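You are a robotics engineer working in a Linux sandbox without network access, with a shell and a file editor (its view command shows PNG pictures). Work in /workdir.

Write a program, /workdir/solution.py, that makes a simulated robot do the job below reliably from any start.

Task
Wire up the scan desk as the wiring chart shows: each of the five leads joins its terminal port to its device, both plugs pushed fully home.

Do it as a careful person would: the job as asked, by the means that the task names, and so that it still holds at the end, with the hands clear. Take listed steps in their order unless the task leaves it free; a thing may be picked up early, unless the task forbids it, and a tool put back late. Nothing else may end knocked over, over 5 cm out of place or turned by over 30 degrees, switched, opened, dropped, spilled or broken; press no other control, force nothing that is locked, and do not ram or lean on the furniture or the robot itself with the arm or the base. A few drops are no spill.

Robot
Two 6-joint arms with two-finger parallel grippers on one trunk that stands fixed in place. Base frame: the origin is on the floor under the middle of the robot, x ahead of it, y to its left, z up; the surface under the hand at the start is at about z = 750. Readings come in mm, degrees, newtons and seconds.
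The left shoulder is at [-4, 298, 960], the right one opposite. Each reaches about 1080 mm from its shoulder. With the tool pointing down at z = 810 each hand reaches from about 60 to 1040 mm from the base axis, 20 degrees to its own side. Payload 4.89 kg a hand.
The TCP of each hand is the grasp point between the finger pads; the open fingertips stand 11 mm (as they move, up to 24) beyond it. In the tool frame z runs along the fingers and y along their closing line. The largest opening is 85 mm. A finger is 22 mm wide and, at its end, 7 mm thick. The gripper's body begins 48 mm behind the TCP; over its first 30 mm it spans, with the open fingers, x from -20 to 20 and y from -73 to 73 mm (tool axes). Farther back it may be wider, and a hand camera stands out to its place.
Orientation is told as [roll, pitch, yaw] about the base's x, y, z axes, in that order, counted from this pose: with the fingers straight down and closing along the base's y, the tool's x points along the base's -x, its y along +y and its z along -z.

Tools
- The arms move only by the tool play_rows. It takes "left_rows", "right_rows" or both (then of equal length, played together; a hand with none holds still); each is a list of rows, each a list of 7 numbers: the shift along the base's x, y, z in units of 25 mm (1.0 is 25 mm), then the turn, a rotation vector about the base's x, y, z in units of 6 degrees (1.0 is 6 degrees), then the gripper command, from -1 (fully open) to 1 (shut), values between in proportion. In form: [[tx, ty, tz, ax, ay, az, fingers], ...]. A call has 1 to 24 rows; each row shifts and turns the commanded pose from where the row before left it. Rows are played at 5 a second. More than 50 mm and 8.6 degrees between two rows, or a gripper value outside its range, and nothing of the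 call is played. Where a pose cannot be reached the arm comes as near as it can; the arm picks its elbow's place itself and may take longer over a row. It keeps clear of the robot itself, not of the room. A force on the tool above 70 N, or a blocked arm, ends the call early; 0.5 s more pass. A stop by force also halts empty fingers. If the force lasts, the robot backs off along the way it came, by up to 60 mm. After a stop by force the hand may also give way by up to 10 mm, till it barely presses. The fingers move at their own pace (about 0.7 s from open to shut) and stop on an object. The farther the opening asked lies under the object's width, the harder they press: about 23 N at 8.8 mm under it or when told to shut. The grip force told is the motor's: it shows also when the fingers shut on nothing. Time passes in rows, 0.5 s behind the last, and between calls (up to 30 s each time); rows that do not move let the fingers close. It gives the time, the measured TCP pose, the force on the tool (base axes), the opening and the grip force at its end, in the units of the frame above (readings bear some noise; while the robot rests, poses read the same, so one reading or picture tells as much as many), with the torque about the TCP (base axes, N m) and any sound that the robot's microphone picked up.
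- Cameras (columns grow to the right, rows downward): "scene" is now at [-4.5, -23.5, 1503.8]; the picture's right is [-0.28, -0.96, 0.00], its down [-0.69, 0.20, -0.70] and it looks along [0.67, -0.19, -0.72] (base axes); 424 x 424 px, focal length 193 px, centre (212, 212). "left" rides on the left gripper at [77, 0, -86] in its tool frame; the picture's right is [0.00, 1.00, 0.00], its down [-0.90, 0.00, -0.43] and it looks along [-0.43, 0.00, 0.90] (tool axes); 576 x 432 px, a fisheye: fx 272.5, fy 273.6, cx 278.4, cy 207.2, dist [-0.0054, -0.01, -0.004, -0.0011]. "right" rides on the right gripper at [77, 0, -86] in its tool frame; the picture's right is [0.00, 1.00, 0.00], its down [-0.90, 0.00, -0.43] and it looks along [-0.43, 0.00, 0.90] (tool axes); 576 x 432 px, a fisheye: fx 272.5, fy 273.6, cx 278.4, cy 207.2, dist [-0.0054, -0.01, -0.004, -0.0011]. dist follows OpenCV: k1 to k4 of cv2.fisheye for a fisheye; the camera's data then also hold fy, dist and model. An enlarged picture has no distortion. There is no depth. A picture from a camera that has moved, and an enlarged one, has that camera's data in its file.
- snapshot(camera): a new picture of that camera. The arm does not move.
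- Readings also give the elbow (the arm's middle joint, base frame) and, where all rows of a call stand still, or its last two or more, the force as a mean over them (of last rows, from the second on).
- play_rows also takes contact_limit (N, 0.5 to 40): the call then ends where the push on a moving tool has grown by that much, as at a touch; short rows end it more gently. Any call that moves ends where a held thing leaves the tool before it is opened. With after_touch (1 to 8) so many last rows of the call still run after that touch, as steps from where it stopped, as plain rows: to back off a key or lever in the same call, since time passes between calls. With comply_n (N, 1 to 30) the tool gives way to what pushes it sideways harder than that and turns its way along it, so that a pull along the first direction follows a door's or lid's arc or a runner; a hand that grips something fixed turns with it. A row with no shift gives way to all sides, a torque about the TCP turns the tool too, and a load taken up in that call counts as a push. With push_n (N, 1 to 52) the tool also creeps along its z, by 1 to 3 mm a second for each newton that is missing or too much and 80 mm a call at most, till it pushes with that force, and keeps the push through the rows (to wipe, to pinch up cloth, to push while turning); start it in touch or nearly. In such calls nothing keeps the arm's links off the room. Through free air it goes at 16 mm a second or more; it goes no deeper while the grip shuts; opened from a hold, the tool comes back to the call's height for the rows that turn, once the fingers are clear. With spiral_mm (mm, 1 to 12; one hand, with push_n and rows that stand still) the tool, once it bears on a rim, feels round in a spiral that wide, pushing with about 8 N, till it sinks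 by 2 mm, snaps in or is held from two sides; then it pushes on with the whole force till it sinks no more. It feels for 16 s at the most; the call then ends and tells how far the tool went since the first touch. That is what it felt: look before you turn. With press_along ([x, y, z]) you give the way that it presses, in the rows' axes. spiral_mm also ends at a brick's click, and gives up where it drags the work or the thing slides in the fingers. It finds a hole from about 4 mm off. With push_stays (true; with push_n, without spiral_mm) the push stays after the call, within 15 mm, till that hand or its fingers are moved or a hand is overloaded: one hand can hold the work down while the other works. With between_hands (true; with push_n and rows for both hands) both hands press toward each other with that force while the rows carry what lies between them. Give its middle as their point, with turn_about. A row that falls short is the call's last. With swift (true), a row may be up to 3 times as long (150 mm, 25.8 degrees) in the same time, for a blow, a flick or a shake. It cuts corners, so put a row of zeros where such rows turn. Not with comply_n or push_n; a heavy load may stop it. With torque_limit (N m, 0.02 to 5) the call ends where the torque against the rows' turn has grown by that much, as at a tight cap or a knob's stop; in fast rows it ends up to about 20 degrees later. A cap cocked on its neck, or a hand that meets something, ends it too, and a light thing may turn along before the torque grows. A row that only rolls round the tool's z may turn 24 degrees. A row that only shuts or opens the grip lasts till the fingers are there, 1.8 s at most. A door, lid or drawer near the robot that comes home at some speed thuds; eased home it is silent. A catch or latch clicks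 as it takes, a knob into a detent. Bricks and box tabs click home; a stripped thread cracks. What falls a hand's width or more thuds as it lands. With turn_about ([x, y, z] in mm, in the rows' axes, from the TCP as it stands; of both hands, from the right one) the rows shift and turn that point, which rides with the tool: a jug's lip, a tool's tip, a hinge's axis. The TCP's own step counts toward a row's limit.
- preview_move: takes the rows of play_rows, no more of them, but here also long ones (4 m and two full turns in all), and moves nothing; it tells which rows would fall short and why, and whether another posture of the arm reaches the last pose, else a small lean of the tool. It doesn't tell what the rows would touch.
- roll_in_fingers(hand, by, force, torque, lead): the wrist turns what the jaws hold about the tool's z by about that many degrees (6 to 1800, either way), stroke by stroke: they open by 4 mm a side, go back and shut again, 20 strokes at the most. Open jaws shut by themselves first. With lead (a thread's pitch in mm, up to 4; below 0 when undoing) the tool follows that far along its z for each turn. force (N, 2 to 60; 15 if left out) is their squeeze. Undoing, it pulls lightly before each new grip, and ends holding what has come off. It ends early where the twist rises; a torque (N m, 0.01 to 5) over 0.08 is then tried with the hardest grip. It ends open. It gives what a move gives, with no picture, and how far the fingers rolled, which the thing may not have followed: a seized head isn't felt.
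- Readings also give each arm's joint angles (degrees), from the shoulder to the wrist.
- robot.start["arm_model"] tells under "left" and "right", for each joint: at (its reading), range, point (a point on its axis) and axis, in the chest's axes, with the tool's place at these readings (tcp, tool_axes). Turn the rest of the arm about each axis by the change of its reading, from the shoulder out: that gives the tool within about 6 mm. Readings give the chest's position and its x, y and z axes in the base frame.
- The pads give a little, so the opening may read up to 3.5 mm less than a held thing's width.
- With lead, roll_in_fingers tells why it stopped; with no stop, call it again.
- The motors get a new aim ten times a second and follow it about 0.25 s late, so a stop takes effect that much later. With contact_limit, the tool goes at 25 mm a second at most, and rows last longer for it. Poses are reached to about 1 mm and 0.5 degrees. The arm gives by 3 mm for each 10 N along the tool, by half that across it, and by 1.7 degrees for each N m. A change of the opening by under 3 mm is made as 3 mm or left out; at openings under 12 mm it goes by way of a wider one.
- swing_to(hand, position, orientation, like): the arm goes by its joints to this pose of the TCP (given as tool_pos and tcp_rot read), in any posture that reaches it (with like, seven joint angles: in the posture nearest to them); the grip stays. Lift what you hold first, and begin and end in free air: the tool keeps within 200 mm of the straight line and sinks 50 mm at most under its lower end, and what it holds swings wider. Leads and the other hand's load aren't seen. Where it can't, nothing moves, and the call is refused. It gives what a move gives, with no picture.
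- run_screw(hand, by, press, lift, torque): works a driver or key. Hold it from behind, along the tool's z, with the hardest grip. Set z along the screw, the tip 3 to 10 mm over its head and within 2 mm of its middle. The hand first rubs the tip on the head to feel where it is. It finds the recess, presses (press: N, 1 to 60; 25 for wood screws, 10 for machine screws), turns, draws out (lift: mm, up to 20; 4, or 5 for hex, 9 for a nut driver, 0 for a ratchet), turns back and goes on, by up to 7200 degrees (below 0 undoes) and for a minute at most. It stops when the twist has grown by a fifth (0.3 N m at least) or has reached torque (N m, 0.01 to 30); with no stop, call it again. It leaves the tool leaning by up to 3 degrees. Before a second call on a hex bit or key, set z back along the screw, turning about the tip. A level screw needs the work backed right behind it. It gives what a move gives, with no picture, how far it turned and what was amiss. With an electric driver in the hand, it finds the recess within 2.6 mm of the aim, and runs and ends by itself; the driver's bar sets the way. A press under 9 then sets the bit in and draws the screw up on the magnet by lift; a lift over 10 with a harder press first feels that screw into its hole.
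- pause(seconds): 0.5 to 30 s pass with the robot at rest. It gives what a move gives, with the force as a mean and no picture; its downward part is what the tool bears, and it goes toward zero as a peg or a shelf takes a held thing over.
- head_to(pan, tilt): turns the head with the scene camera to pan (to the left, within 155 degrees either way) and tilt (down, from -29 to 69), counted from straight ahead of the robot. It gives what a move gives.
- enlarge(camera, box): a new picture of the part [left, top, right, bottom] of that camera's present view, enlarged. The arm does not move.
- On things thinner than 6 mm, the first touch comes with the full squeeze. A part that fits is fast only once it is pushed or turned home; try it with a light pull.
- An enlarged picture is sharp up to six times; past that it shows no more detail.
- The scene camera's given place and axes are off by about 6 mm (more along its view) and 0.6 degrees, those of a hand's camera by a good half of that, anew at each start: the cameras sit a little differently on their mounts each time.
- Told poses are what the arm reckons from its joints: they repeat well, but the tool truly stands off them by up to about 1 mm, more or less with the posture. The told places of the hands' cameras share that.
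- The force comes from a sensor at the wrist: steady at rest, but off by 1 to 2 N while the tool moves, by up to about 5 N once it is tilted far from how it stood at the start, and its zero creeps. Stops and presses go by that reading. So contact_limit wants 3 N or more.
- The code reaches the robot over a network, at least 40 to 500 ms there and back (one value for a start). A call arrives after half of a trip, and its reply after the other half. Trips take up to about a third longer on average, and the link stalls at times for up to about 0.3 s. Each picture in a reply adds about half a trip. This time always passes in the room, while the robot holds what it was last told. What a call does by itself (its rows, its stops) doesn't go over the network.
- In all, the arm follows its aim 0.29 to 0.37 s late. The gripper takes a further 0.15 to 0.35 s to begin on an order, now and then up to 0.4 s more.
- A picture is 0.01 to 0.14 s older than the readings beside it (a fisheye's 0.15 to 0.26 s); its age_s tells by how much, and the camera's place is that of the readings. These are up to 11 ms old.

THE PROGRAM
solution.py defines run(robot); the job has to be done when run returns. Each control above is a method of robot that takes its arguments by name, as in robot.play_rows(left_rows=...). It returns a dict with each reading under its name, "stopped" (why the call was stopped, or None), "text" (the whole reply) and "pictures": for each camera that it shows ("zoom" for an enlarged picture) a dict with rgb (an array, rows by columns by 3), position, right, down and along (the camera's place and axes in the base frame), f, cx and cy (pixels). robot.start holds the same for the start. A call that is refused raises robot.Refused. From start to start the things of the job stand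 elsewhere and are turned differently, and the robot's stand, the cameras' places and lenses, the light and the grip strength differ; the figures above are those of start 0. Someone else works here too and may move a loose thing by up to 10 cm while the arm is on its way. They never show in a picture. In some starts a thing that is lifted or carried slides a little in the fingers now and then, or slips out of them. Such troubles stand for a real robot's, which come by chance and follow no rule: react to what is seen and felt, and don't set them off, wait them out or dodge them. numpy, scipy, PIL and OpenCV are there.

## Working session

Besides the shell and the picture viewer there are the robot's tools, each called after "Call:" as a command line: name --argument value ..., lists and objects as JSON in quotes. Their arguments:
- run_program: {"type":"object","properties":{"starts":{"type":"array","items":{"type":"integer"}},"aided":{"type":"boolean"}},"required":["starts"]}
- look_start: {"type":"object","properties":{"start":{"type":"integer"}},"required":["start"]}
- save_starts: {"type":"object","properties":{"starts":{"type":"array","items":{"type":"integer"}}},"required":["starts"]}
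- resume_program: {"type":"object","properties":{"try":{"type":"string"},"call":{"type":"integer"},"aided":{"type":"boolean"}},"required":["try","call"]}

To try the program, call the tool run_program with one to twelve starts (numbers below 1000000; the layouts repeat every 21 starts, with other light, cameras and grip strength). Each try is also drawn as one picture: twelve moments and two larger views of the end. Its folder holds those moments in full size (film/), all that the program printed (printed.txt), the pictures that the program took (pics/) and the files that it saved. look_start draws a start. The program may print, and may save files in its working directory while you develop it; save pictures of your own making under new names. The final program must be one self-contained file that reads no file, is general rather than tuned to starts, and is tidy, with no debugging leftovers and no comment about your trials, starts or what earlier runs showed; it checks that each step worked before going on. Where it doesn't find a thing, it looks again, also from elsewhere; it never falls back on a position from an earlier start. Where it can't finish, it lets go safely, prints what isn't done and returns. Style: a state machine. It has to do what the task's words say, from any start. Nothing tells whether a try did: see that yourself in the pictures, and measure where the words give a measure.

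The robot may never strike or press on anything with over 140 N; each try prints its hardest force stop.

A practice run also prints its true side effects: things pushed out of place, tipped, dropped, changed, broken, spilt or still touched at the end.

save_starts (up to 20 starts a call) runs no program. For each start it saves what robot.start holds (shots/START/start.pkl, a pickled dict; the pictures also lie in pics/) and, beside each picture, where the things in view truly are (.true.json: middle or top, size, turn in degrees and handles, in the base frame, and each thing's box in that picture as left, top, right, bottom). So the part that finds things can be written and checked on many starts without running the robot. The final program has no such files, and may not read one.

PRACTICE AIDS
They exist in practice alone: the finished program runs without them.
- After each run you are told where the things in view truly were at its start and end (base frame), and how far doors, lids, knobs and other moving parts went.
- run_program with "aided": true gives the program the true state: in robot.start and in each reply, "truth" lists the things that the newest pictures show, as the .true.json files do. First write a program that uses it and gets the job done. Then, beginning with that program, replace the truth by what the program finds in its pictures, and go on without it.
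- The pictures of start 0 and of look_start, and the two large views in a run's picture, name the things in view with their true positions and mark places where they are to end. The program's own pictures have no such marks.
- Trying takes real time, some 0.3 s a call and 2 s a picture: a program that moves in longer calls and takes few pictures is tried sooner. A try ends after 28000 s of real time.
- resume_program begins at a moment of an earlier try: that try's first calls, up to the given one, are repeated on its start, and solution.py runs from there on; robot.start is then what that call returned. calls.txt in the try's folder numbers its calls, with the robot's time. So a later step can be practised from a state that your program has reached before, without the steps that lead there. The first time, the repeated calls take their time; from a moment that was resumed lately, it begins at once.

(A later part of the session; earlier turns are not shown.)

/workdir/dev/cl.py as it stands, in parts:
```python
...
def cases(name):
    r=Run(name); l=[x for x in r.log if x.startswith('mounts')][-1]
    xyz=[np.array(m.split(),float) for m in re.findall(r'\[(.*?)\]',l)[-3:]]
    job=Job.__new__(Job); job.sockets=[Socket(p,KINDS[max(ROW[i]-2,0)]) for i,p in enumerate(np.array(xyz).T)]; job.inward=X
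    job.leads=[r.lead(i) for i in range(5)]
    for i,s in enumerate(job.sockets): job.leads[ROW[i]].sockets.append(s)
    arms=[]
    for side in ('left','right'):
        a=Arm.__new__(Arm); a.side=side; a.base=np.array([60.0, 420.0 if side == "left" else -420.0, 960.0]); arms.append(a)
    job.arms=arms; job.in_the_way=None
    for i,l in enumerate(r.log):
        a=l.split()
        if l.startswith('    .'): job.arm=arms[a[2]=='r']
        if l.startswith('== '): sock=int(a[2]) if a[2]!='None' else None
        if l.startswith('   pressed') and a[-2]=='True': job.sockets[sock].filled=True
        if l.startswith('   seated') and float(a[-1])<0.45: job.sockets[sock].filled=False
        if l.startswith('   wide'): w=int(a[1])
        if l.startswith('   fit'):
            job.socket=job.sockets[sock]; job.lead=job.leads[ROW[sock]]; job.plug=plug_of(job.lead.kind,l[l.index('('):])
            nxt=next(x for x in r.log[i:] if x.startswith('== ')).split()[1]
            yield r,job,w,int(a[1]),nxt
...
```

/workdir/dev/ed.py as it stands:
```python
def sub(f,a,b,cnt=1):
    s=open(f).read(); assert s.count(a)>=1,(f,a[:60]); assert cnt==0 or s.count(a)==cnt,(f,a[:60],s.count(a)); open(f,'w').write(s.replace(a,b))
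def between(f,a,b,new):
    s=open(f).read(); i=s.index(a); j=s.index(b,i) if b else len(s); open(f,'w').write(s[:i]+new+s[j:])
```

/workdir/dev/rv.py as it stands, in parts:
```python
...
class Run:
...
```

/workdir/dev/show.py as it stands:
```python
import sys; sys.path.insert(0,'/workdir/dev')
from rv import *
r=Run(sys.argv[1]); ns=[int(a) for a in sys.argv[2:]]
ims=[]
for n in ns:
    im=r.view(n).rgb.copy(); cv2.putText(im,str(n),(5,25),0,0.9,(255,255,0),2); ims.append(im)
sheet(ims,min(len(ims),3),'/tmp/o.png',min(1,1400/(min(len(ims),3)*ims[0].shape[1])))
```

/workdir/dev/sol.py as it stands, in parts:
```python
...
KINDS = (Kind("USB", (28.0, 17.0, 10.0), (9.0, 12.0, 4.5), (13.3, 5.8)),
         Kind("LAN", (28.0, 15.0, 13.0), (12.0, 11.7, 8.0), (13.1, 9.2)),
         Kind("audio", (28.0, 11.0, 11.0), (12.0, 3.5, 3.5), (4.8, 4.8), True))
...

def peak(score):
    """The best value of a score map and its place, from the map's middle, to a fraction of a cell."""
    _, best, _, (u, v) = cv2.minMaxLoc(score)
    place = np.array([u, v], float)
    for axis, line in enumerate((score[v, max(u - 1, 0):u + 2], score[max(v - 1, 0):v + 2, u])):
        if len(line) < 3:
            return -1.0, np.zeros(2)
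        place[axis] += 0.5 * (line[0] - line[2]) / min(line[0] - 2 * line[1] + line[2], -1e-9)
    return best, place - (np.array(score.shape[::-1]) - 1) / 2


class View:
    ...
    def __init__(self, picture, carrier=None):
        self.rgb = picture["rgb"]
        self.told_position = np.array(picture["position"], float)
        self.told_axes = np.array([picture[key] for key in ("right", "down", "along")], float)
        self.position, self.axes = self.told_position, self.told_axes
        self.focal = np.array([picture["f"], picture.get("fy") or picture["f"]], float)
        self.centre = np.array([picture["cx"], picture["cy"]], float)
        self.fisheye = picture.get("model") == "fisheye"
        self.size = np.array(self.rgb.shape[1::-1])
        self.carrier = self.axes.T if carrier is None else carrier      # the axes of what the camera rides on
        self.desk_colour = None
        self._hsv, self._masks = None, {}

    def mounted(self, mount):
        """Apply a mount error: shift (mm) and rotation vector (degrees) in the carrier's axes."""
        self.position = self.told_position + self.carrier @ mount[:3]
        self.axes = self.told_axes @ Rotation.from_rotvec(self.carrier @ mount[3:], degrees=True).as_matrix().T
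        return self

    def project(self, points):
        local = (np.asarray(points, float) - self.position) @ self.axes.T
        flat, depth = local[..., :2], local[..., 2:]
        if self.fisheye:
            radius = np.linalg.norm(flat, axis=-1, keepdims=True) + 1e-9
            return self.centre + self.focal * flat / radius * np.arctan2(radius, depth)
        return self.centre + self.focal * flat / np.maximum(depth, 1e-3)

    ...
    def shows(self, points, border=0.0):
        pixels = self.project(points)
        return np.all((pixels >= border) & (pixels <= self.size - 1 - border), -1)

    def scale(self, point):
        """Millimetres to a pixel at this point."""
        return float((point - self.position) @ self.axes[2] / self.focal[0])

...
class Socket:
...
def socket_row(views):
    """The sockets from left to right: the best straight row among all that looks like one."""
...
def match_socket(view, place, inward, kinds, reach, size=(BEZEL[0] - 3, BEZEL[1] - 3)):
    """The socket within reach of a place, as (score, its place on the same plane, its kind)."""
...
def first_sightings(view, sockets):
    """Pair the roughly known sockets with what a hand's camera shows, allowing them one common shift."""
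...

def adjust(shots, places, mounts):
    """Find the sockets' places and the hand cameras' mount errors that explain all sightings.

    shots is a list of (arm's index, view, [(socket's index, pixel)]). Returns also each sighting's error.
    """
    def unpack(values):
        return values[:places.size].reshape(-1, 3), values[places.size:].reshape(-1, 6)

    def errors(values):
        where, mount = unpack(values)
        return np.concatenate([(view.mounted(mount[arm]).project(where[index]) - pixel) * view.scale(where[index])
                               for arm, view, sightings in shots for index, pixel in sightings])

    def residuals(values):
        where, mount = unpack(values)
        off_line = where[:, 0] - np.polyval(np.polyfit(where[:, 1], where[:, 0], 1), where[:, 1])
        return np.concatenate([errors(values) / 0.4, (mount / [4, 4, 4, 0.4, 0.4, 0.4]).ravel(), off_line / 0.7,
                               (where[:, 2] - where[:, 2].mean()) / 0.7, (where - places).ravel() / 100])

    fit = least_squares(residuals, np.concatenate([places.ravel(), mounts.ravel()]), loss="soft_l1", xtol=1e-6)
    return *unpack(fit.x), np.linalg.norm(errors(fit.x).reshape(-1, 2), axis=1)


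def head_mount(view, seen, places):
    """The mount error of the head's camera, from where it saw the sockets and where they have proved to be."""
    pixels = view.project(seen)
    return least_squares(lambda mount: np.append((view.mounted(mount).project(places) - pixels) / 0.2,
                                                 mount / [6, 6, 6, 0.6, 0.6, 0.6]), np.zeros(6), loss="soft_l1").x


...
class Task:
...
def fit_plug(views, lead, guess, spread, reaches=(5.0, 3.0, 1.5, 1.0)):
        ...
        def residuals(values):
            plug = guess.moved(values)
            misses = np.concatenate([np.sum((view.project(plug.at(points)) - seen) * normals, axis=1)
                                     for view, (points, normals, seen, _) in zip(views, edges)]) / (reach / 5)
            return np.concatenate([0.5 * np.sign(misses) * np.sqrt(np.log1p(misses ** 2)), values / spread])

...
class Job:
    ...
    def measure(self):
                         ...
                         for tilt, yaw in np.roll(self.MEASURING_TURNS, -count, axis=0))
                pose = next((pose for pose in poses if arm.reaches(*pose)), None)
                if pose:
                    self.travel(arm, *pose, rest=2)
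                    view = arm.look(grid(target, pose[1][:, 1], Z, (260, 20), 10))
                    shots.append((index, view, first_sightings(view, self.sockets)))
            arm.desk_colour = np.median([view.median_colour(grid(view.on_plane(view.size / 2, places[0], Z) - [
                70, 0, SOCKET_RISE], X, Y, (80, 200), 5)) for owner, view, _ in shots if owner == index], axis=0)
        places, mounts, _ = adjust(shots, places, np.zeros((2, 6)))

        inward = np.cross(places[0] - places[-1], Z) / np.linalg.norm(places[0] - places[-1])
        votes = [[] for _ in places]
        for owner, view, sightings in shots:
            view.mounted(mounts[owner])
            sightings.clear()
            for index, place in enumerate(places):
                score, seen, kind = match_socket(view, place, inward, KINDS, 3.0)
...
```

```bash
cd /workdir; python dev/sum.py 018
```

```text
##### 018_start22
  s9  s1  s5  s8  s7  s4  s2  s6  s3  s0 c c c c c c c c c c END 725
##### 018_start24
  s0  s9  s1  s5 
 275 clear8:s6 v55 (808 -540 756 h-2 0.89) shift@-14c0>  s8  s7  s4  s2 
 513 s3 v94 (847 5 755 h-9 0.90) shift@-6c4L> v98 (828 46 755 h0 0.90) ok  s6 c c c c c c c c c c END 669
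##### 018_start27
  s9  s2  s1  s4  s0  s3 
 377 clear8:s6 v72 (860 -575 756 h-11 0.89) shift@-14c0>  s8 
 462 clear7:s5 v87 (857 -426 756 h-10 0.90) shift@-14c0>  s7  s5  s6 c c c c c c c c c c END 676
##### 018_start28
  s8  s0  s1  s4  s2  s9  s3 
 414 clear7:s5 v80 (839 -416 756 h24 0.90) shift@-14c0>  s7  s5  s6 c c c c c c c c c c END 622
##### 018_start29
  s2  s1  s9  s4 
 326 clear8:s6 v56 (778 -585 756 h35 0.89) shift@-14c0>  s8  s0  s3 
 552 clear7:s5 v87 (868 -430 756 h6 0.90) shift@-14c0>  s7  s5  s6 c c c c c c c c c c END 810
##### 018_start32
  s9  s5  s0  s8  s7  s4  s2  s6  s1  s3 c c c c c c c c c c END 599
##### 018_start33
  s1  s2  s9 
 216 clear8:s6 v48 (797 -523 756 h31 0.89) shift@-14c0>  s8 
 299 clear7:s5 v63 (884 -373 756 h8 0.90) shift@-14c0L>  s7  s4  s5  s3  s0  s6 c c c c c c c c c c END 648
##### 018_start37
  s9  s5 
 193 s1 v39 (797 -86 755 h7 0.90) shift@2c1> v43 (817 -66 755 h2 0.90) ok 
 281 s0 v51 (729 64 755 h13 0.77) t(0.0,0?) a(0.0,0?) x[-0.8 -0.2 0.3] a(0.0,0?) x[-0.7 -0.1 1.8] a(0.0,0?) x[-0.9 -0.3 -2.3] a(0.0,0?) x[-1.1 1.2 -0.7] a(0.0,0?) x[-0.8 -2.1 0.2] !!the plug doesn't go into the hole 
 375 clear8:s6 v63 (880 -557 756 h-5 0.89) shift@-14c0L>  s8  s7  s2  s4  s6 
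 700 s3 v110 (758 -17 755 h-22 0.90) t(0.2,1) a(0.8,4) OK[9.2 0.4 -0.5] 
 754 s0 v118 (739 76 753 r7 p3 h66 0.87) t(0.0,0?) a(0.0,0?) x[-1.7 -0.4 -0.5] a(0.0,0?) x[-1.5 -1.0 1.5] a(0.0,0?) x[-1.6 -0.4 -3.0] a(0.0,0?) x[-1.5 1.0 0.2] a(0.0,0?) x[-1.5 -1.4 0.1] !!the plug doesn't go into the hole 
 846 s0 v130 (742 74 755 h69 0.69) t(0.0,0?) a(0.0,0?) x[-1.8 -0.2 0.5] a(0.0,0?) x[-1.9 0.3 2.2] a(0.0,0?) x[-1.8 -0.1 -2.1] a(0.0,0?) OK[7.2 3.0 0.3] c0:-0.2/.79 c c c c c c c c c END 954
##### 018_start40
  s1  s9  s2  s0 
 270 clear8:s6 v55 (777 -524 756 h25 0.89) shift@-10c0>  s8 
 356 clear7:s5 v70 (836 -353 756 h31 0.90) shift@-14c0>  s7  s4  s5  s6  s3 c c c c c c c c c c END 669
##### 018_start52
  s0  s9  s1  s5 
 302 clear8:s6 v55 (872 -428 756 h-20 0.89) shift@-22c0> 
 345 s8 v62 (778 -528 756 h-44 0.87) shift@-2Hc5L> v66 (806 -499 756 h-26 0.89) shift@-2Hc2> v70 (846 -490 756 h-26 0.90) shift@-14Hc1> v74 (824 -574 756 h-44 0.90) ok  s7  s4  s2  s3 
 708 s6 v114 (910 -582 756 h-26 0.89) shift@-26c4L> !!the fingers shut to 0.0 mm, not on the lea 
 741 s6 v121 (912 -583 756 h-23 0.89) shift@-57c8L> v125 (834 -579 756 h-34 0.89) ok c c c c c c c c c c END 863
##### 018_start55
  s9  s5  s0 
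 254 s1 v47 (868 -90 755 h-7 0.90) t(0.2,2) LOST !!the right arm was stopped: stopped in row   s2 
 350 clear8:s6 v62 (858 -554 756 h-32 0.89) shift@-14c0>  s8  s7 
 510 s4 v85 (845 -226 755 h-7 0.90) shift@-6c0> v89 (829 -255 755 h-14 0.90) t(0.5,2) a(0.8,2) OK[9.3 0.6 0.5] 
 596 s6 v97 (891 -664 756 h-20 0.89) shift@-14c0L> v101 (831 -635 756 h-25 0.89) ok  s1  s3 c c c c c c c c c c END 827
##### 018_start60
  s9  s1  s5  s0 
 279 clear8:s6 v55 (804 -572 756 h6 0.89) shift@-14c0>  s8  s7  s3 
 474 s2 v86 (888 -268 755 h58 0.90) shift@-22c4L> v90 (848 -259 755 h56 0.89) t(0.5,2) a(1.7,6) OK[9.5 0.6 0.7] 
 552 s4 v98 (868 -384 755 r-1 p10 h-72 0.93) shift@-73c8> v102 (847 -251 755 h-18 0.86) shift@-57c7> v106 (732 -254 755 h29 0.90) shift@-14c0> v110 (824 -264 755 h19 0.90) shift@-26c1> v114 (864 -132 755 r-0 p7 h26 0.89) ok  s6 c c c c c c c c c c END 820
```

```bash
cd /workdir && awk '/wide 51/{f=1} f' runs/018_start37/log.txt | grep -v "^    \. " | cut -c1-220 | head -24; grep "^mounts\|^chart" runs/018_start37/log.txt | cut -c1-400; python dev/show.py 018_start37 51 52 53 54 55 113
```

```text
   wide 51 ['(728.7 63.9 755.0 | 0.0 0.0 12.0)', '(742.7 0.9 755.0 | 0.0 0.0 12.0)']
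   fit 52 (728.8 64.4 755.0 | 0.0 0.0 13.3) 0.77
   cover [] [0, 0] [True, True]
   cover [] [0, 0] [True, True]
== take 0
   hover 53 (726.0 64.0 755.0 | 0.0 0.0 13.1) 0.49
   middle 1.30 0.26
   held 54 prior (728.8 64.5 755.0 | -0.0 0.0 13.3) fit (728.7 64.5 751.2 | -0.0 4.4 13.3) 0.23 slip 0.00 0.00
== carry 0
== aim 0
   middle -1.85 0.33
   held 55 prior (881.7 71.7 792.6 | 0.0 -0.2 0.1) fit (881.7 71.7 788.6 | -0.0 4.2 0.1) 0.24 slip 0.00 0.00
   hole -1.00 [0.0 0.0 0.0]
   off [-0.7 -0.2 0.5] poke 0
== press 0
   push -0.76 9.00
   push -0.78 14.00
   pressed nose [-0.8 -0.2 0.3] False False
== aim 0
   middle -1.55 0.26
   held 56 prior (882.6 71.2 793.1 | 0.1 0.2 -0.2) fit (882.6 71.2 789.0 | 0.1 4.5 -0.2) 0.24 slip 0.00 0.00
   hole -1.00 [0.0 0.0 0.0]
   off [0.1 0.4 0.3] poke 1
== press 0
mounts [-0.9 -0.0 -0.1 0.0 -0.0 -0.0] [-0.5 -0.6 3.4 0.0 0.0 0.4] errors [0.1 0.1 0.2] x [914.7 914.7 914.7 914.7 914.5 914.6 914.6 914.3 914.5 914.4] y [71.1 -70.1 -190.2 -235.4 -280.2 -325.2 -370.1 -460.1 -567.0 -691.8] z [792.9 792.9 792.8 792.9 793.0 793.0 792.9 792.9 792.9 792.9]
chart [2.0 1.0 3.0 0.0 4.0 7.0 5.0 8.0 6.0 9.0] [96.3 92.0 93.1 92.0 92.0 92.5 94.6 91.2 96.2 91.8] [(-134.87698364257812, 0.7248814105987549), (136.05941772460938, 0.5998968482017517), (0.9244775772094727, 0.7708744406700134), (38.58121109008789, 0.8816444873809814), (-83.33609008789062, 0.6188837885856628)]
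```

View /tmp/o.png

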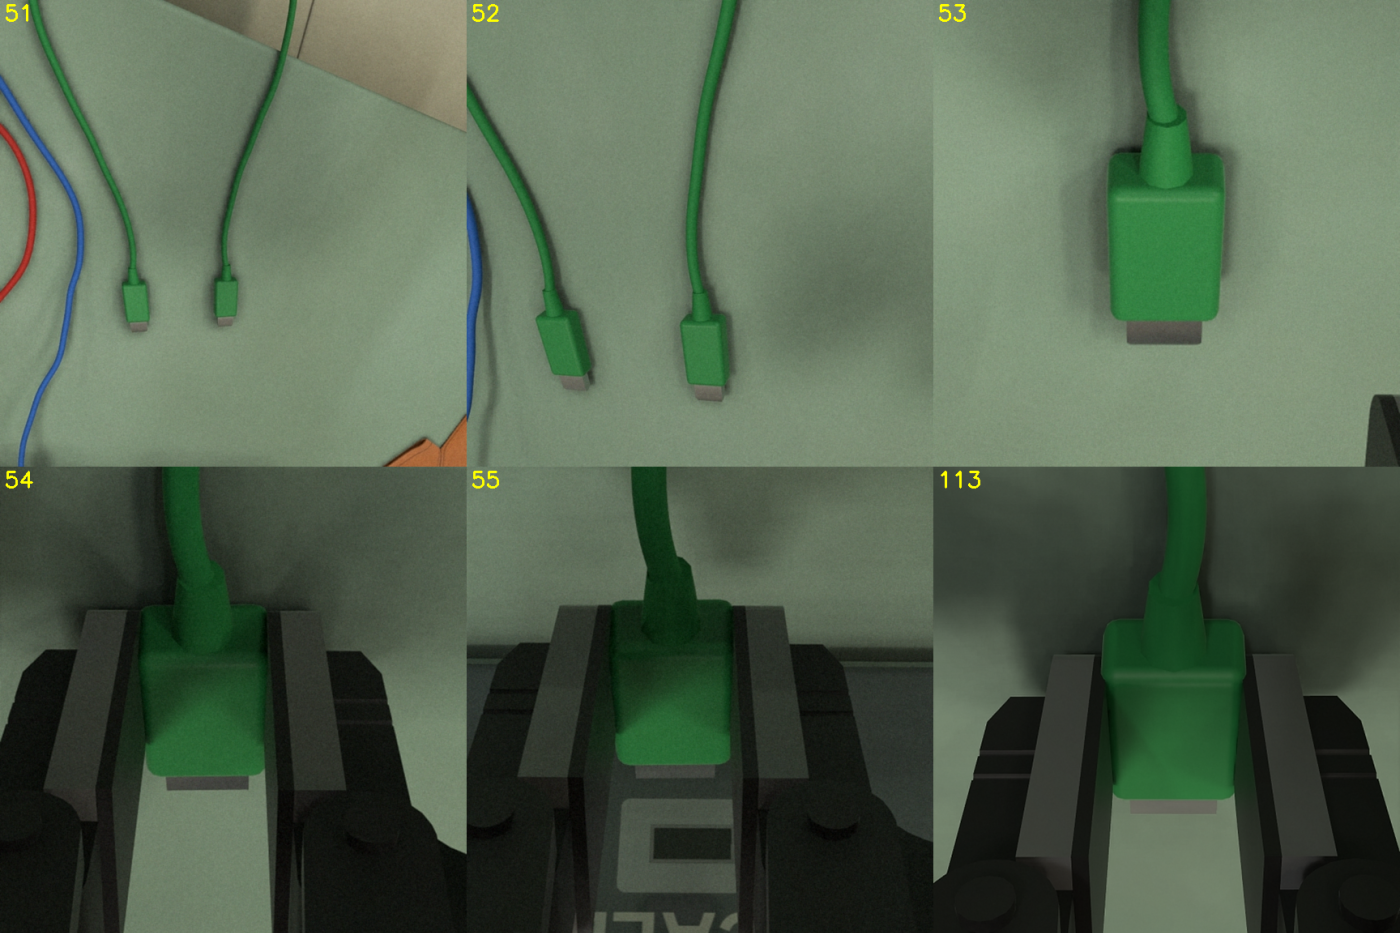

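```bash
cd /workdir && cat dev/rv.py; head -40 runs/018_start37/log.txt | cut -c1-160; python dev/show.py 018_start37 6 7 8 9 10 11; for d in runs/01[78]_*; do grep "^mounts" $d/log.txt | sed 's/ x \[.*y \[/ y [/; s/ -[0-9][0-9][0-9].*//' ; done
```

```text
# helpers: views of a run by number
import sys,glob,pickle,re,ast; sys.path.insert(0,'/workdir/dev')
from sol import *
np.set_printoptions(precision=2,suppress=True,linewidth=200)
class Run:
    def __init__(s,name):
        s.d='/workdir/runs/'+name+'/'; s.v=pickle.load(open(s.d+'views.pkl','rb'))
        s.files=sorted(glob.glob(s.d+'pics/*_zoom.png'),key=lambda f:int(f.split('/')[-1].split('_')[0]))
        s.log=open(s.d+'log.txt').read().split('\n')
        l=[x for x in s.log if x.startswith('chart')][-1]
        s.colours=ast.literal_eval(l[l.index('[('):])
    def file(s,n): return s.files[n-1]
    def view(s,n):
        v=View.__new__(View); v.__dict__.update(s.v[n]); v._hsv=None; v._masks={}; v.carrier=getattr(v,'carrier',getattr(v,'tool',None)); v.rgb=cv2.imread(s.files[n-1])[:,:,::-1].copy(); return v
    def lead(s,row):
        c=s.colours; return Lead(row+1,c[row],c[:row]+c[row+1:],KINDS[max(row-2,0)],[])
def plug_of(kind,t):
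    a=[float(x) for x in re.findall(r'-?\d+\.\d+',t)]
    return Plug(kind,np.array(a[:3]),turn(*a[3:6]))
def draw(v,plug,im,col=(0,255,255)):
    px=v.project(plug.at(body_corners(plug.kind))); cv2.polylines(im,[cv2.convexHull((px*16).astype(np.int32))],True,col,1,cv2.LINE_AA,4)
def dots(v,pts,im,col):
    for p in v.project(pts): cv2.circle(im,(int(p[0]),int(p[1])),1,col,-1)
def sheet(ims,cols,out,scale=1):
    H=max(i.shape[0] for i in ims); W=max(i.shape[1] for i in ims)
    ims=[cv2.copyMakeBorder(np.ascontiguousarray(i),0,H-i.shape[0],0,W-i.shape[1],0) for i in ims]
    while len(ims)%cols: ims.append(np.zeros_like(ims[0]))
    im=np.vstack([np.hstack(ims[i:i+cols]) for i in range(0,len(ims),cols)])
    cv2.imwrite(out,cv2.resize(im,None,fx=scale,fy=scale,interpolation=cv2.INTER_AREA)[:,:,::-1])
== survey None
    . 5.10 l 12 p [449.2 480.8 1100.1] e [-0.8 0.8 0.1] F [0.3 -0.2 -0.7] w 85.30 
    . 7.60 r 8 p [449.8 -750.7 1100.5] e [-0.2 -0.7 0.5] F [0.3 0.4 -0.8] w 85.30 
== measure None
    . 14.30 l 16 p [851.6 81.3 943.2] e [0.9 -0.7 0.2] F [1.6 -1.1 -0.5] w 50.40 
    . 17.30 l 8 p [899.9 50.7 950.2] e [-0.1 0.2 -0.4] F [0.8 -0.4 -0.1] w 50.40 
    . 20.90 l 11 p [900.8 113.7 950.2] e [0.0 0.4 -0.4] F [0.7 -1.3 0.6] w 50.40 
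    . 24.00 l 8 p [850.0 82.0 943.3] e [-0.7 -0.0 0.3] F [2.1 -1.2 0.2] w 50.40 
    . 26.00 l 3 p [851.0 81.7 943.2] e [0.3 -0.3 0.2] F [2.0 -1.3 0.0] w 50.40 
    . 30.30 l 14 p [450.8 479.5 1099.9] e [0.8 -0.5 -0.1] F [0.2 -0.5 0.0] w 50.40 
    . 33.60 r 12 p [853.7 -702.6 940.8] e [-0.5 -0.1 -1.1] F [-2.0 -1.3 0.3] w 50.40 
    . 36.70 r 8 p [903.2 -653.4 949.8] e [0.2 0.7 0.6] F [-1.3 0.5 0.3] w 50.40 
    . 40.30 r 11 p [902.2 -512.0 949.2] e [-0.3 0.4 -0.0] F [-0.5 -1.5 -0.7] w 50.40 
    . 43.10 r 7 p [914.2 -464.4 949.4] e [-0.3 -0.4 -0.2] F [-0.6 0.1 -0.5] w 50.40 
    . 46.00 r 7 p [853.5 -384.3 941.6] e [0.6 0.2 -0.3] F [-2.0 -0.8 -0.2] w 50.40 
    . 49.00 r 8 p [900.9 -336.4 949.8] e [-0.8 -0.3 0.6] F [-1.0 0.0 0.2] w 50.40 
    . 52.60 r 11 p [900.9 -194.0 948.7] e [-0.4 0.4 -0.5] F [0.8 -1.7 -0.3] w 50.40 
    . 55.50 r 7 p [913.3 -146.3 949.8] e [0.1 -0.2 0.2] F [0.1 -0.5 -0.6] w 50.40 
    . 58.30 r 7 p [852.6 -66.6 941.5] e [1.0 -0.0 -0.4] F [-1.9 -0.9 0.5] w 50.40 
mounts [-0.9 -0.0 -0.1 0.0 -0.0 -0.0] [-0.5 -0.6 3.4 0.0 0.0 0.4] errors [0.1 0.1 0.2] x [914.7 914.7 914.7 914.7 914.5 914.6 914.6 914.3 914.5 914.4] y [71.1 -
head [0.2 3.0 4.6 -0.8 0.3 0.0]
== read_chart None
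chart [2.0 1.0 3.0 0.0 4.0 7.0 5.0 8.0 6.0 9.0] [96.3 92.0 93.1 92.0 92.0 92.5 94.6 91.2 96.2 91.8] [(-134.87698364257812, 0.7248814105987549), (136.05941772460
== overview None
    . 73.40 r 18 p [448.8 -750.2 1100.3] e [-1.2 -0.2 0.3] F [0.0 0.5 -0.2] w 50.40 
   1 0.94 (808.0 -152.0 755.0 | 0.0 0.0 4.0)
   1 0.88 (799.0 -88.0 755.0 | 0.0 0.0 4.0)
   3 0.95 (865.7 -206.9 755.0 | 0.0 0.0 -12.0)
   3 0.95 (873.7 -140.9 755.0 | 0.0 0.0 -12.0)
   4 0.93 (817.7 -475.9 756.5 | 0.0 0.0 -12.0)
   4 0.90 (831.7 -411.9 756.5 | 0.0 0.0 -12.0)
   2 0.93 (745.7 3.9 755.0 | 0.0 0.0 12.0)
   2 0.93 (730.7 67.9 755.0 | 0.0 0.0 12.0)
   5 0.93 (882.0 -557.0 755.5 | 0.0 0.0 -4.0)
   5 0.91 (876.0 -623.0 755.5 | 0.0 0.0 -4.0)
== choose None
   lifts [(4, 1, 0.41)]
   choice 9 []
== inspect 9
    . 84.70 r 13 p [842.9 -567.7 977.3] e [-0.2 0.2 0.4] F [0.9 -0.9 -0.9] w 50.40 
mounts [-1.1 -2.7 -3.7 -0.3 0.1 -0.2] [-1.9 -1.8 -5.3 -0.2 -0.0 -0.0] errors [0.5 0.6 1.1] y [74.0 -70.9
mounts [-3.6 -2.1 1.8 -0.0 -0.3 -0.2] [-0.8 -3.2 6.9 -0.4 0.4 -0.1] errors [0.3 0.4 0.5] y [75.0 -70.2
mounts [0.1 -1.9 3.7 0.2 -0.0 0.2] [3.4 -2.5 -1.3 0.1 0.1 -0.2] errors [0.2 0.3 0.3] y [74.9 -70.1
mounts [1.3 1.2 -5.7 -0.2 -0.4 -0.3] [1.5 -1.2 4.4 -0.0 0.3 -0.0] errors [0.7 0.8 0.9] y [74.3 -70.9
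mounts [1.0 -2.2 -0.2 0.3 -0.3 0.1] [-4.3 2.2 9.2 -0.2 -0.0 -0.1] errors [0.2 0.3 0.4] y [124.7 -20.0
mounts [0.3 3.5 -0.9 0.0 0.0 0.2] [-2.2 -2.5 -0.8 0.1 0.1 -0.1] errors [0.5 0.5 0.5] y [73.9 -71.0
mounts [1.0 -6.0 3.4 0.1 -0.0 0.0] [-2.8 -4.8 2.6 -0.2 -0.1 0.1] errors [0.5 0.7 0.9] y [74.5 -70.6
mounts [3.2 3.1 -6.0 0.2 -0.0 -0.0] [-0.2 2.0 -4.9 -0.2 -0.2 -0.1] errors [0.5 0.5 0.9] y [74.6 -70.0
mounts [1.8 0.7 -3.9 -0.4 -0.1 -0.3] [3.2 -0.4 -2.0 -0.4 -0.4 -0.1] errors [0.4 0.4 0.4] y [73.9 -71.3
mounts [-4.0 1.2 7.2 -0.2 0.1 0.3] [-2.0 2.4 2.2 0.1 0.1 -0.1] errors [0.5 0.5 0.7] y [74.5 -70.6
mounts [-3.3 -1.6 1.3 0.1 -0.2 -0.5] [-2.7 -0.9 -2.6 -0.0 -0.3 0.0] errors [0.4 0.5 0.6] y [74.6 -70.6
mounts [-2.0 1.6 1.5 -0.1 0.1 0.4] [4.4 1.0 2.5 0.3 -0.2 -0.0] errors [0.2 0.3 0.3] y [124.9 -20.2
mounts [1.2 1.1 -2.9 0.2 -0.3 -0.1] [4.5 0.8 0.1 -0.0 -0.3 -0.2] errors [0.3 0.3 0.3] y [74.1 -70.8
mounts [-1.2 1.0 2.4 0.0 -0.2 -0.1] [0.3 3.1 2.5 0.1 0.3 0.0] errors [0.5 0.5 0.5] y [125.2 -20.0
mounts [-1.1 -0.1 3.1 0.1 0.6 0.1] [-1.7 0.8 -0.7 -0.1 0.1 0.0] errors [0.5 0.5 0.6] y [75.3 -69.6
mounts [1.2 3.5 2.1 -0.2 0.0 0.0] [2.2 1.5 -6.0 -0.1 0.0 0.2] errors [0.3 0.4 0.4] y [74.7 -70.4
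mounts [-2.3 -2.2 -0.8 -0.0 -0.1 -0.2] [-2.9 1.4 6.4 0.1 0.1 -0.1] errors [0.3 0.3 0.6] y [74.6 -70.3
mounts [-5.6 5.2 11.0 0.1 -0.3 0.1] [-4.9 -0.3 0.5 0.1 -0.1 -0.5] errors [0.5 0.9 1.4] y [75.5 -69.2
mounts [-3.8 -0.0 -0.1 0.0 -0.2 -0.1] [2.6 3.7 0.2 -0.1 -0.3 0.1] errors [0.4 0.5 0.6] y [75.2 -69.7
mounts [-0.9 -0.0 -0.1 0.0 -0.0 -0.0] [-0.5 -0.6 3.4 0.0 0.0 0.4] errors [0.1 0.1 0.2] y [71.1 -70.1
mounts [-3.8 2.7 1.6 0.0 -0.3 -0.0] [-2.5 0.7 5.2 -0.1 0.1 0.1] errors [0.3 0.4 0.5] y [124.8 -20.1
mounts [-1.1 -0.5 -0.7 0.2 0.2 -0.1] [-3.1 -2.1 4.5 -0.2 0.1 -0.2] errors [0.3 0.3 0.5] y [125.3 -20.1
mounts [0.7 -3.5 -1.7 0.5 -0.3 0.3] [0.0 -1.9 3.7 -0.2 -0.5 -0.0] errors [0.4 0.4 0.8] y [75.1 -70.1
mounts [0.7 0.8 -1.3 -0.2 0.1 0.1] [-2.6 -0.8 2.2 0.2 -0.2 0.1] errors [0.4 0.4 0.6] y [74.2 -70.3
```

View /tmp/o.png

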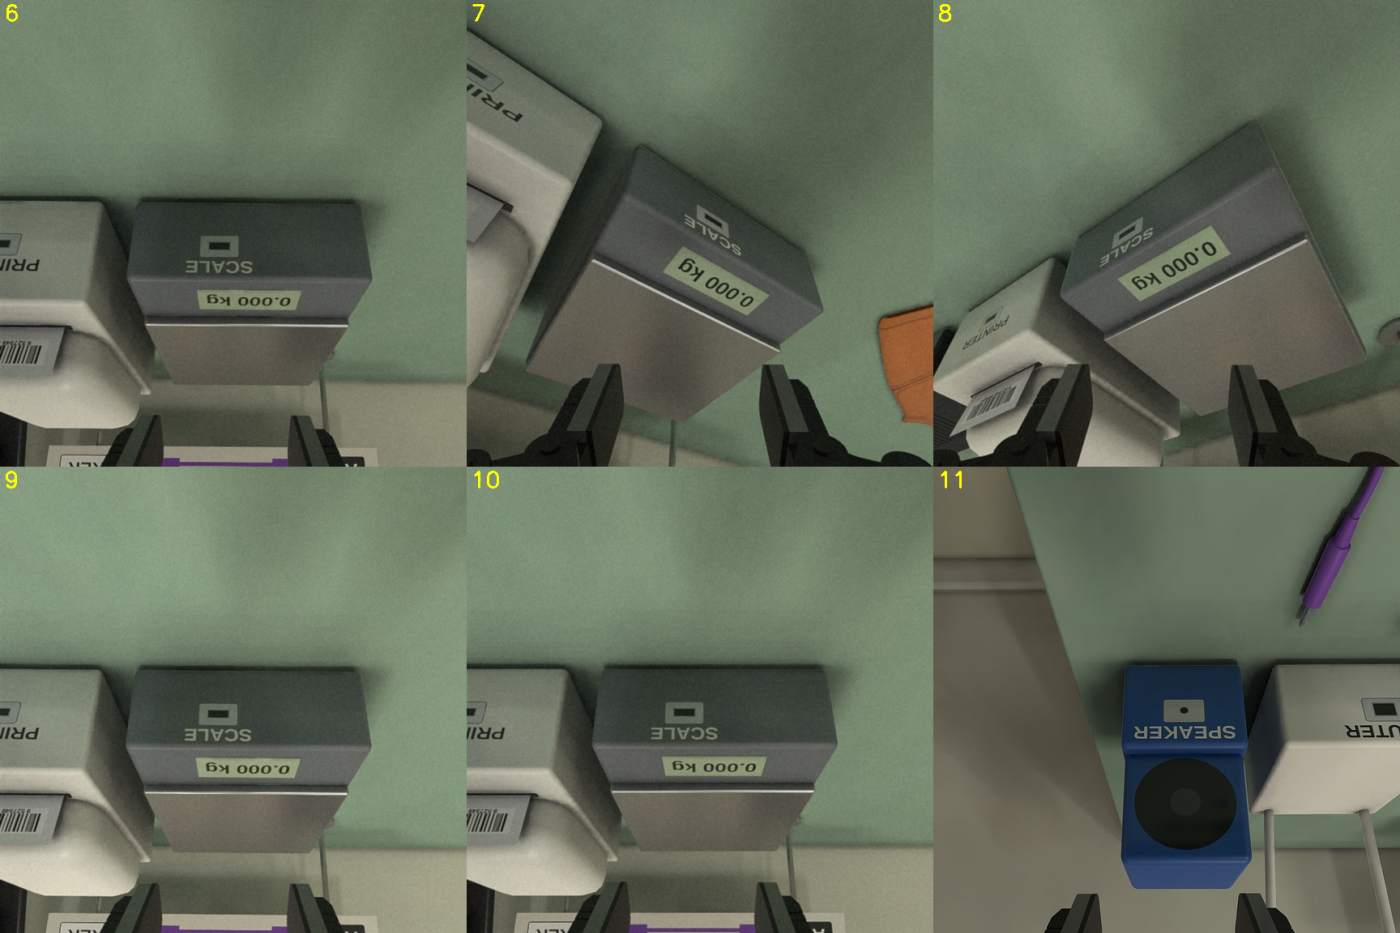

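```bash
cd /workdir && cat > dev/ms.py <<'E'
import sys; sys.path.insert(0,'/workdir/dev')
from rv import *
import sol
sol.dbg=lambda *a:None
for name in sys.argv[1:]:
    r=Run(name); first=[r.view(n) for n in (1,2,3)]; socks=socket_row(first); places=np.array([s.place for s in socks])
    i=r.log.index('== measure None'); j=[k for k,l in enumerate(r.log) if l.startswith('mounts')][0]
    sides=[l.split()[2] for l in r.log[i+1:j] if l.startswith('    .') and float(l.split('[')[1].split()[0])>600]
    hand=[n for n in sorted(r.v) if r.v[n]['position'][2]<1400][:len(sides)]
    shots=[(int(s=='r'),r.view(n),first_sightings(r.view(n),socks)) for s,n in zip(sides,hand)]
    print(name,places[:2].round(),[(o,[i for i,_ in s]) for o,_,s in shots if o==0])
    places,mounts,err=adjust(shots,places,np.zeros((2,6))); print(mounts,places[:2],np.sort(err)[-5:])
    inward=X
    for owner,view,s in shots:
        view.mounted(mounts[owner])
        if owner==0:
            print([(i,round(m[0],2),(m[1]-p).round(1)) for i,p in enumerate(places[:3]) for m in [match_socket(view,p,inward,KINDS,3.0)] if view.shows(p,14/view.scale(p))])
E
python dev/ms.py 018_start37 018_start29 018_start22
```

```text
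018_start37 [[945.  81. 794.]
 [945. -66. 794.]] [(0, [np.int64(0)]), (0, [np.int64(0)]), (0, [np.int64(1)]), (0, [np.int64(0)]), (0, [np.int64(0)])]
[[-2.17 -2.2  19.5  -0.2   0.29  2.57]
 [-2.19  3.48  6.    0.86  0.79  0.12]] [[915.59  69.48 789.84]
 [915.51 -69.13 791.77]] [ 2.68  3.18 29.86 48.37 49.23]
[(0, 0.93, array([0. , 0.4, 0.1]))]
[(0, -1.0, array([0., 0., 0.]))]
[(0, -1.0, array([0., 0., 0.])), (1, 0.63, array([0. , 0.2, 0.8]))]
[(0, 0.93, array([ 0. ,  0.3, -0. ]))]
[(0, 0.93, array([0. , 0.4, 0.1]))]
018_start29 [[906.  94. 794.]
 [904. -51. 794.]] [(0, [np.int64(0), np.int64(1)]), (0, [np.int64(0), np.int64(1)]), (0, [np.int64(3), np.int64(2), np.int64(0), np.int64(1)]), (0, [np.int64(0), np.int64(1)]), (0, [np.int64(2), np.int64(0), np.int64(1)])]
[[-1.96 -2.07 -0.22  0.05 -0.1  -0.18]
 [-2.95  1.93  6.26  0.15  0.24 -0.06]] [[914.4   74.38 793.3 ]
 [914.77 -70.42 793.25]] [0.56 0.56 0.6  0.75 1.08]
[(0, 0.99, array([0. , 0.1, 0.1])), (1, 0.99, array([ 0., -0.,  0.]))]
[(0, 0.98, array([ 0. , -0. ,  0.3])), (1, 0.99, array([ 0. ,  0.5, -0. ]))]
[(0, 0.99, array([ 0. , -0.1, -0.1])), (1, 0.98, array([ 0. , -0.2, -0.2])), (2, 0.97, array([ 0. , -0.2, -0.1]))]
[(0, 0.99, array([ 0. , -0.2,  0. ])), (1, 0.99, array([ 0. , -0.1, -0.1]))]
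[(0, 0.99, array([ 0. , -0.2,  0.1])), (1, 0.99, array([ 0. ,  0. , -0.1])), (2, 0.99, array([0. , 0.1, 0.1]))]
018_start22 [[916.  72. 794.]
 [915. -74. 794.]] [(0, [np.int64(0), np.int64(1)]), (0, [np.int64(1), np.int64(0)]), (0, [np.int64(3), np.int64(1), np.int64(2), np.int64(0)]), (0, [np.int64(0), np.int64(2), np.int64(1)]), (0, [np.int64(3), np.int64(2), np.int64(1), np.int64(0)])]
[[ 1.52  1.54 -2.22  0.25 -0.39 -0.07]
 [ 4.65  0.59  0.15 -0.07 -0.28 -0.17]] [[915.21  73.95 792.48]
 [914.98 -70.84 792.3 ]] [0.48 0.52 0.53 0.66 0.68]
[(0, 0.99, array([ 0. , -0. , -0.1])), (1, 0.99, array([ 0. , -0.1,  0.2]))]
[(0, 0.98, array([ 0. ,  0.1, -0.2])), (1, 0.98, array([ 0. ,  0.4, -0. ]))]
[(0, 0.98, array([ 0. , -0.1,  0.1])), (1, 0.98, array([0. , 0.2, 0.5])), (2, 0.97, array([0. , 0. , 0.1]))]
[(0, 0.99, array([ 0. , -0. , -0.2])), (1, 0.99, array([ 0. , -0.1,  0.1])), (2, 0.99, array([ 0. , -0.1, -0.2]))]
[(0, 0.99, array([ 0. , -0.1,  0.1])), (1, 0.99, array([0. , 0.1, 0.3])), (2, 0.99, array([ 0. ,  0.3, -0. ]))]
```

```bash
cd /workdir && python - <<'E'
import sys; sys.path.insert(0,'dev')
from ed import *
between('src/30_sockets.py',"    def residuals(values):\n        where, mount = unpack(values)\n        off_line","def head_mount",'''    def residuals(values, tolerance):
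        where, mount = unpack(values)
        off_line = where[:, 0] - np.polyval(np.polyfit(where[:, 1], where[:, 0], 1), where[:, 1])
        return np.concatenate([softened(errors(values) / tolerance), (mount / [4, 4, 4, 0.4, 0.4, 0.4]).ravel(),
                               off_line / 0.7, (where[:, 2] - where[:, 2].mean()) / 0.7, (where - places).ravel() / 100])

    best = np.concatenate([places.ravel(), mounts.ravel()])
    for tolerance in tolerances:
        best = least_squares(residuals, best, args=(tolerance,), xtol=1e-6).x
    return *unpack(best), np.linalg.norm(errors(best).reshape(-1, 2), axis=1)


''')
sub('src/30_sockets.py',"def adjust(shots, places, mounts):","def adjust(shots, places, mounts, tolerances):")
sub('src/30_sockets.py',"""    shots is a list of (arm's index, view, [(socket's index, pixel)]). Returns also each sighting's error.
""","""    shots is a list of (arm's index, view, [(socket's index, pixel)]). Returns also each sighting's error.
    Each round heeds only the sightings that agree to about its tolerance.
""")
sub('src/20_view.py',"def peak(score):",'''def softened(misses):
    """Residuals for a fit in which misses far over 1 count for little."""
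    return np.sign(misses) * np.sqrt(np.log1p(misses ** 2))


def peak(score):''')
sub('src/40_plugs.py',"0.5 * np.sign(misses) * np.sqrt(np.log1p(misses ** 2))","0.5 * softened(misses)")
sub('src/60_job.py',"adjust(shots, places, np.zeros((2, 6)))","adjust(shots, places, np.zeros((2, 6)), (20.0, 5.0, 1.5))")
sub('src/60_job.py',"adjust(shots, places, mounts)","adjust(shots, places, mounts, (0.45,))")
E
python dev/build.py lib
cat > dev/ms.py <<'E'
import sys; sys.path.insert(0,'/workdir/dev')
from rv import *
import sol,time
sol.dbg=lambda *a:None
np.set_printoptions(precision=1)
for name in sys.argv[1:]:
    r=Run(name); first=[r.view(n) for n in (1,2,3)]; socks=socket_row(first); places=np.array([s.place for s in socks]); rough=places[0].copy()
    i=r.log.index('== measure None'); j=[k for k,l in enumerate(r.log) if l.startswith('mounts')][0]
    sides=[l.split()[2] for l in r.log[i+1:j] if l.startswith('    .') and float(l.split('[')[1].split()[0])>600]
    hand=[n for n in sorted(r.v) if r.v[n]['position'][2]<1400][:len(sides)]
    shots=[(int(s=='r'),r.view(n),first_sightings(r.view(n).mounted(np.zeros(6)),socks)) for s,n in zip(sides,hand)]
    for _,v,_ in shots: v.mounted(np.zeros(6))
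    t=time.time(); places,mounts,err=adjust(shots,places,np.zeros((2,6)),(20,5,1.5)); t=time.time()-t
    inward = np.cross(places[0] - places[-1], Z) / np.linalg.norm(places[0] - places[-1]); far=0
    for owner,view,s in shots:
        view.mounted(mounts[owner]); s.clear()
        for i,p in enumerate(places):
            sc,seen,kind=match_socket(view,p,inward,KINDS,3.0)
            if sc>0.85 and view.shows(p,14/view.scale(p)): s.append((i,view.project(seen))); far=max(far,np.linalg.norm(seen-p))
    places,mounts,e2=adjust(shots,places,mounts,(0.45,))
    old=np.array([m.split() for m in re.findall(r'\[(.*?)\]',r.log[j])[:2]],float)
    print(name,'rough x %.0f'%rough[0],'outl',(err>3).sum(),'far %.1f'%far,'n',[sum(len(s) for o,_,s in shots if o==k) for k in (0,1)],'t %.1f'%t,places[0],places[-1],'dm',(mounts-old)[:,:3].ravel(),'e %.1f'%e2.max())
E
ls runs | grep "^01[78]_" | xargs -P 6 -n 4 python dev/ms.py
```

```text
018_start40 rough x 922 outl 0 far 1.1 n [11, 34] t 5.7 [914.7 124.8 792.6] [ 915.  -641.7  792.7] dm [-0.1 -0.  -0.1 -0.   0.   0. ] e 0.6
018_start52 rough x 922 outl 0 far 1.2 n [14, 31] t 5.3 [914.8 125.3 791.6] [ 913.8 -642.   792.1] dm [ 0.1 -0.3 -0.1  0.1  0.  -0. ] e 0.6
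018_start55 rough x 922 outl 0 far 1.9 n [10, 34] t 3.4 [915.   75.1 792.3] [ 914.4 -692.2  792.7] dm [-0.2 -0.3 -0.4 -0.2  0.  -0.1] e 0.9
018_start60 rough x 924 outl 0 far 0.8 n [11, 35] t 3.2 [914.3  74.1 792.4] [ 914.5 -692.3  792.7] dm [ 0.   0.1  0.2  0.  -0.  -0. ] e 0.8
017_start38 rough x 924 outl 0 far 1.9 n [12, 37] t 5.8 [915.7  73.9 793.3] [ 915.1 -694.   793.2] dm [-0.2  0.3 -0.  -0.1 -0.  -0.1] e 0.5
017_start39 rough x 921 outl 0 far 1.1 n [12, 35] t 4.9 [915.1  74.5 793.2] [ 914.7 -693.   793.1] dm [-0.1 -0.1 -0.2  0.1 -0.   0. ] e 0.7
017_start41 rough x 941 outl 1 far 2.5 n [6, 32] t 4.1 [914.4  74.9 792.1] [ 914.4 -692.9  792. ] dm [ 0.2  0.3 -0.3 -0.   0.1  0. ] e 0.7
017_start84 rough x 915 outl 1 far 1.1 n [12, 36] t 2.8 [915.  124.9 792.3] [ 914.5 -642.2  792.5] dm [ 0.  -0.1  0.  -0.1 -0.  -0.1] e 0.3
017_start23 rough x 913 outl 0 far 1.2 n [16, 37] t 5.3 [914.9  73.9 793.7] [ 914.4 -693.3  793.8] dm [-0.3  0.2  0.1 -0.1 -0.   0. ] e 1.2
017_start25 rough x 916 outl 0 far 1.5 n [12, 35] t 7.5 [914.2  75.1 792.4] [ 914.5 -692.2  792.3] dm [-0.2  0.2 -0.2  0.1  0.1 -0. ] e 0.6
017_start26 rough x 915 outl 0 far 1.0 n [13, 37] t 3.8 [914.2  75.  793.3] [ 914.4 -692.3  793.1] dm [-0.  -0.  -0.1 -0.   0.  -0. ] e 0.4
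017_start30 rough x 912 outl 0 far 1.9 n [11, 35] t 4.2 [915.   74.2 793.3] [ 914.5 -693.3  793.3] dm [-0.7  0.3  0.3 -0.  -0.1 -0. ] e 1.2
018_start22 rough x 916 outl 0 far 1.0 n [14, 36] t 6.0 [915.   74.1 792.7] [ 914.5 -692.6  793. ] dm [-0.2  0.1 -0.  -0.1 -0.  -0.1] e 0.4
018_start24 rough x 913 outl 1 far 1.5 n [13, 36] t 6.6 [914.6 125.1 792.9] [ 914.2 -642.3  793. ] dm [-0.  -0.1  0.1  0.1 -0.1  0. ] e 0.6
018_start27 rough x 887 outl 0 far 0.8 n [16, 41] t 4.8 [914.3  75.3 792.5] [ 914.8 -691.5  792.6] dm [ 0.3 -0.2  0.2  0.1 -0.   0.1] e 0.7
018_start28 rough x 924 outl 0 far 0.9 n [10, 36] t 5.4 [915.2  74.7 792.8] [ 914.8 -692.5  793. ] dm [ 0.  -0.2 -0.  -0.  -0.   0.1] e 0.4
018_start29 rough x 906 outl 0 far 0.9 n [13, 36] t 6.4 [914.9  74.6 793.7] [ 915.  -692.7  793.4] dm [-0.1  0.1  0.1 -0.   0.  -0.1] e 0.8
018_start32 rough x 909 outl 0 far 2.5 n [13, 35] t 6.8 [914.4  75.7 793.6] [ 915.5 -691.6  793.4] dm [-0.3 -0.1 -0.5 -0.1  0.1 -0.1] e 1.7
018_start33 rough x 875 outl 7 far 2.6 n [16, 41] t 5.6 [914.6  75.5 792.4] [ 914.6 -692.1  792.3] dm [ 0.  -0.1  0.4 -0.4  0.7  0.1] e 0.6
018_start37 rough x 945 outl 5 far 2.7 n [4, 29] t 6.3 [915.3  73.2 792.7] [ 914.4 -691.8  792.8] dm [-0.1  1.8 -0.9 -0.2  0.2  0.2] e 0.2
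017_start31 rough x 901 outl 0 far 0.9 n [15, 35] t 6.1 [914.7 124.8 793.7] [ 914.7 -641.8  793.4] dm [-0.1  0.  -0.1 -0.1  0.  -0.1] e 0.4
017_start34 rough x 900 outl 0 far 0.9 n [15, 40] t 6.4 [914.9  73.9 793.2] [ 914.3 -693.   793.2] dm [ 0. -0.  0.  0.  0.  0.] e 0.6
017_start35 rough x 902 outl 0 far 1.0 n [15, 37] t 4.3 [914.1  74.5 792.8] [ 914.4 -692.6  792.6] dm [-0.3  0.1 -0.2 -0.  -0.  -0. ] e 1.0
017_start36 rough x 910 outl 0 far 1.3 n [14, 38] t 8.4 [914.   74.7 792.3] [ 914.2 -691.9  791.9] dm [-0.1 -0.  -0.  -0.   0.1 -0. ] e 0.9
```

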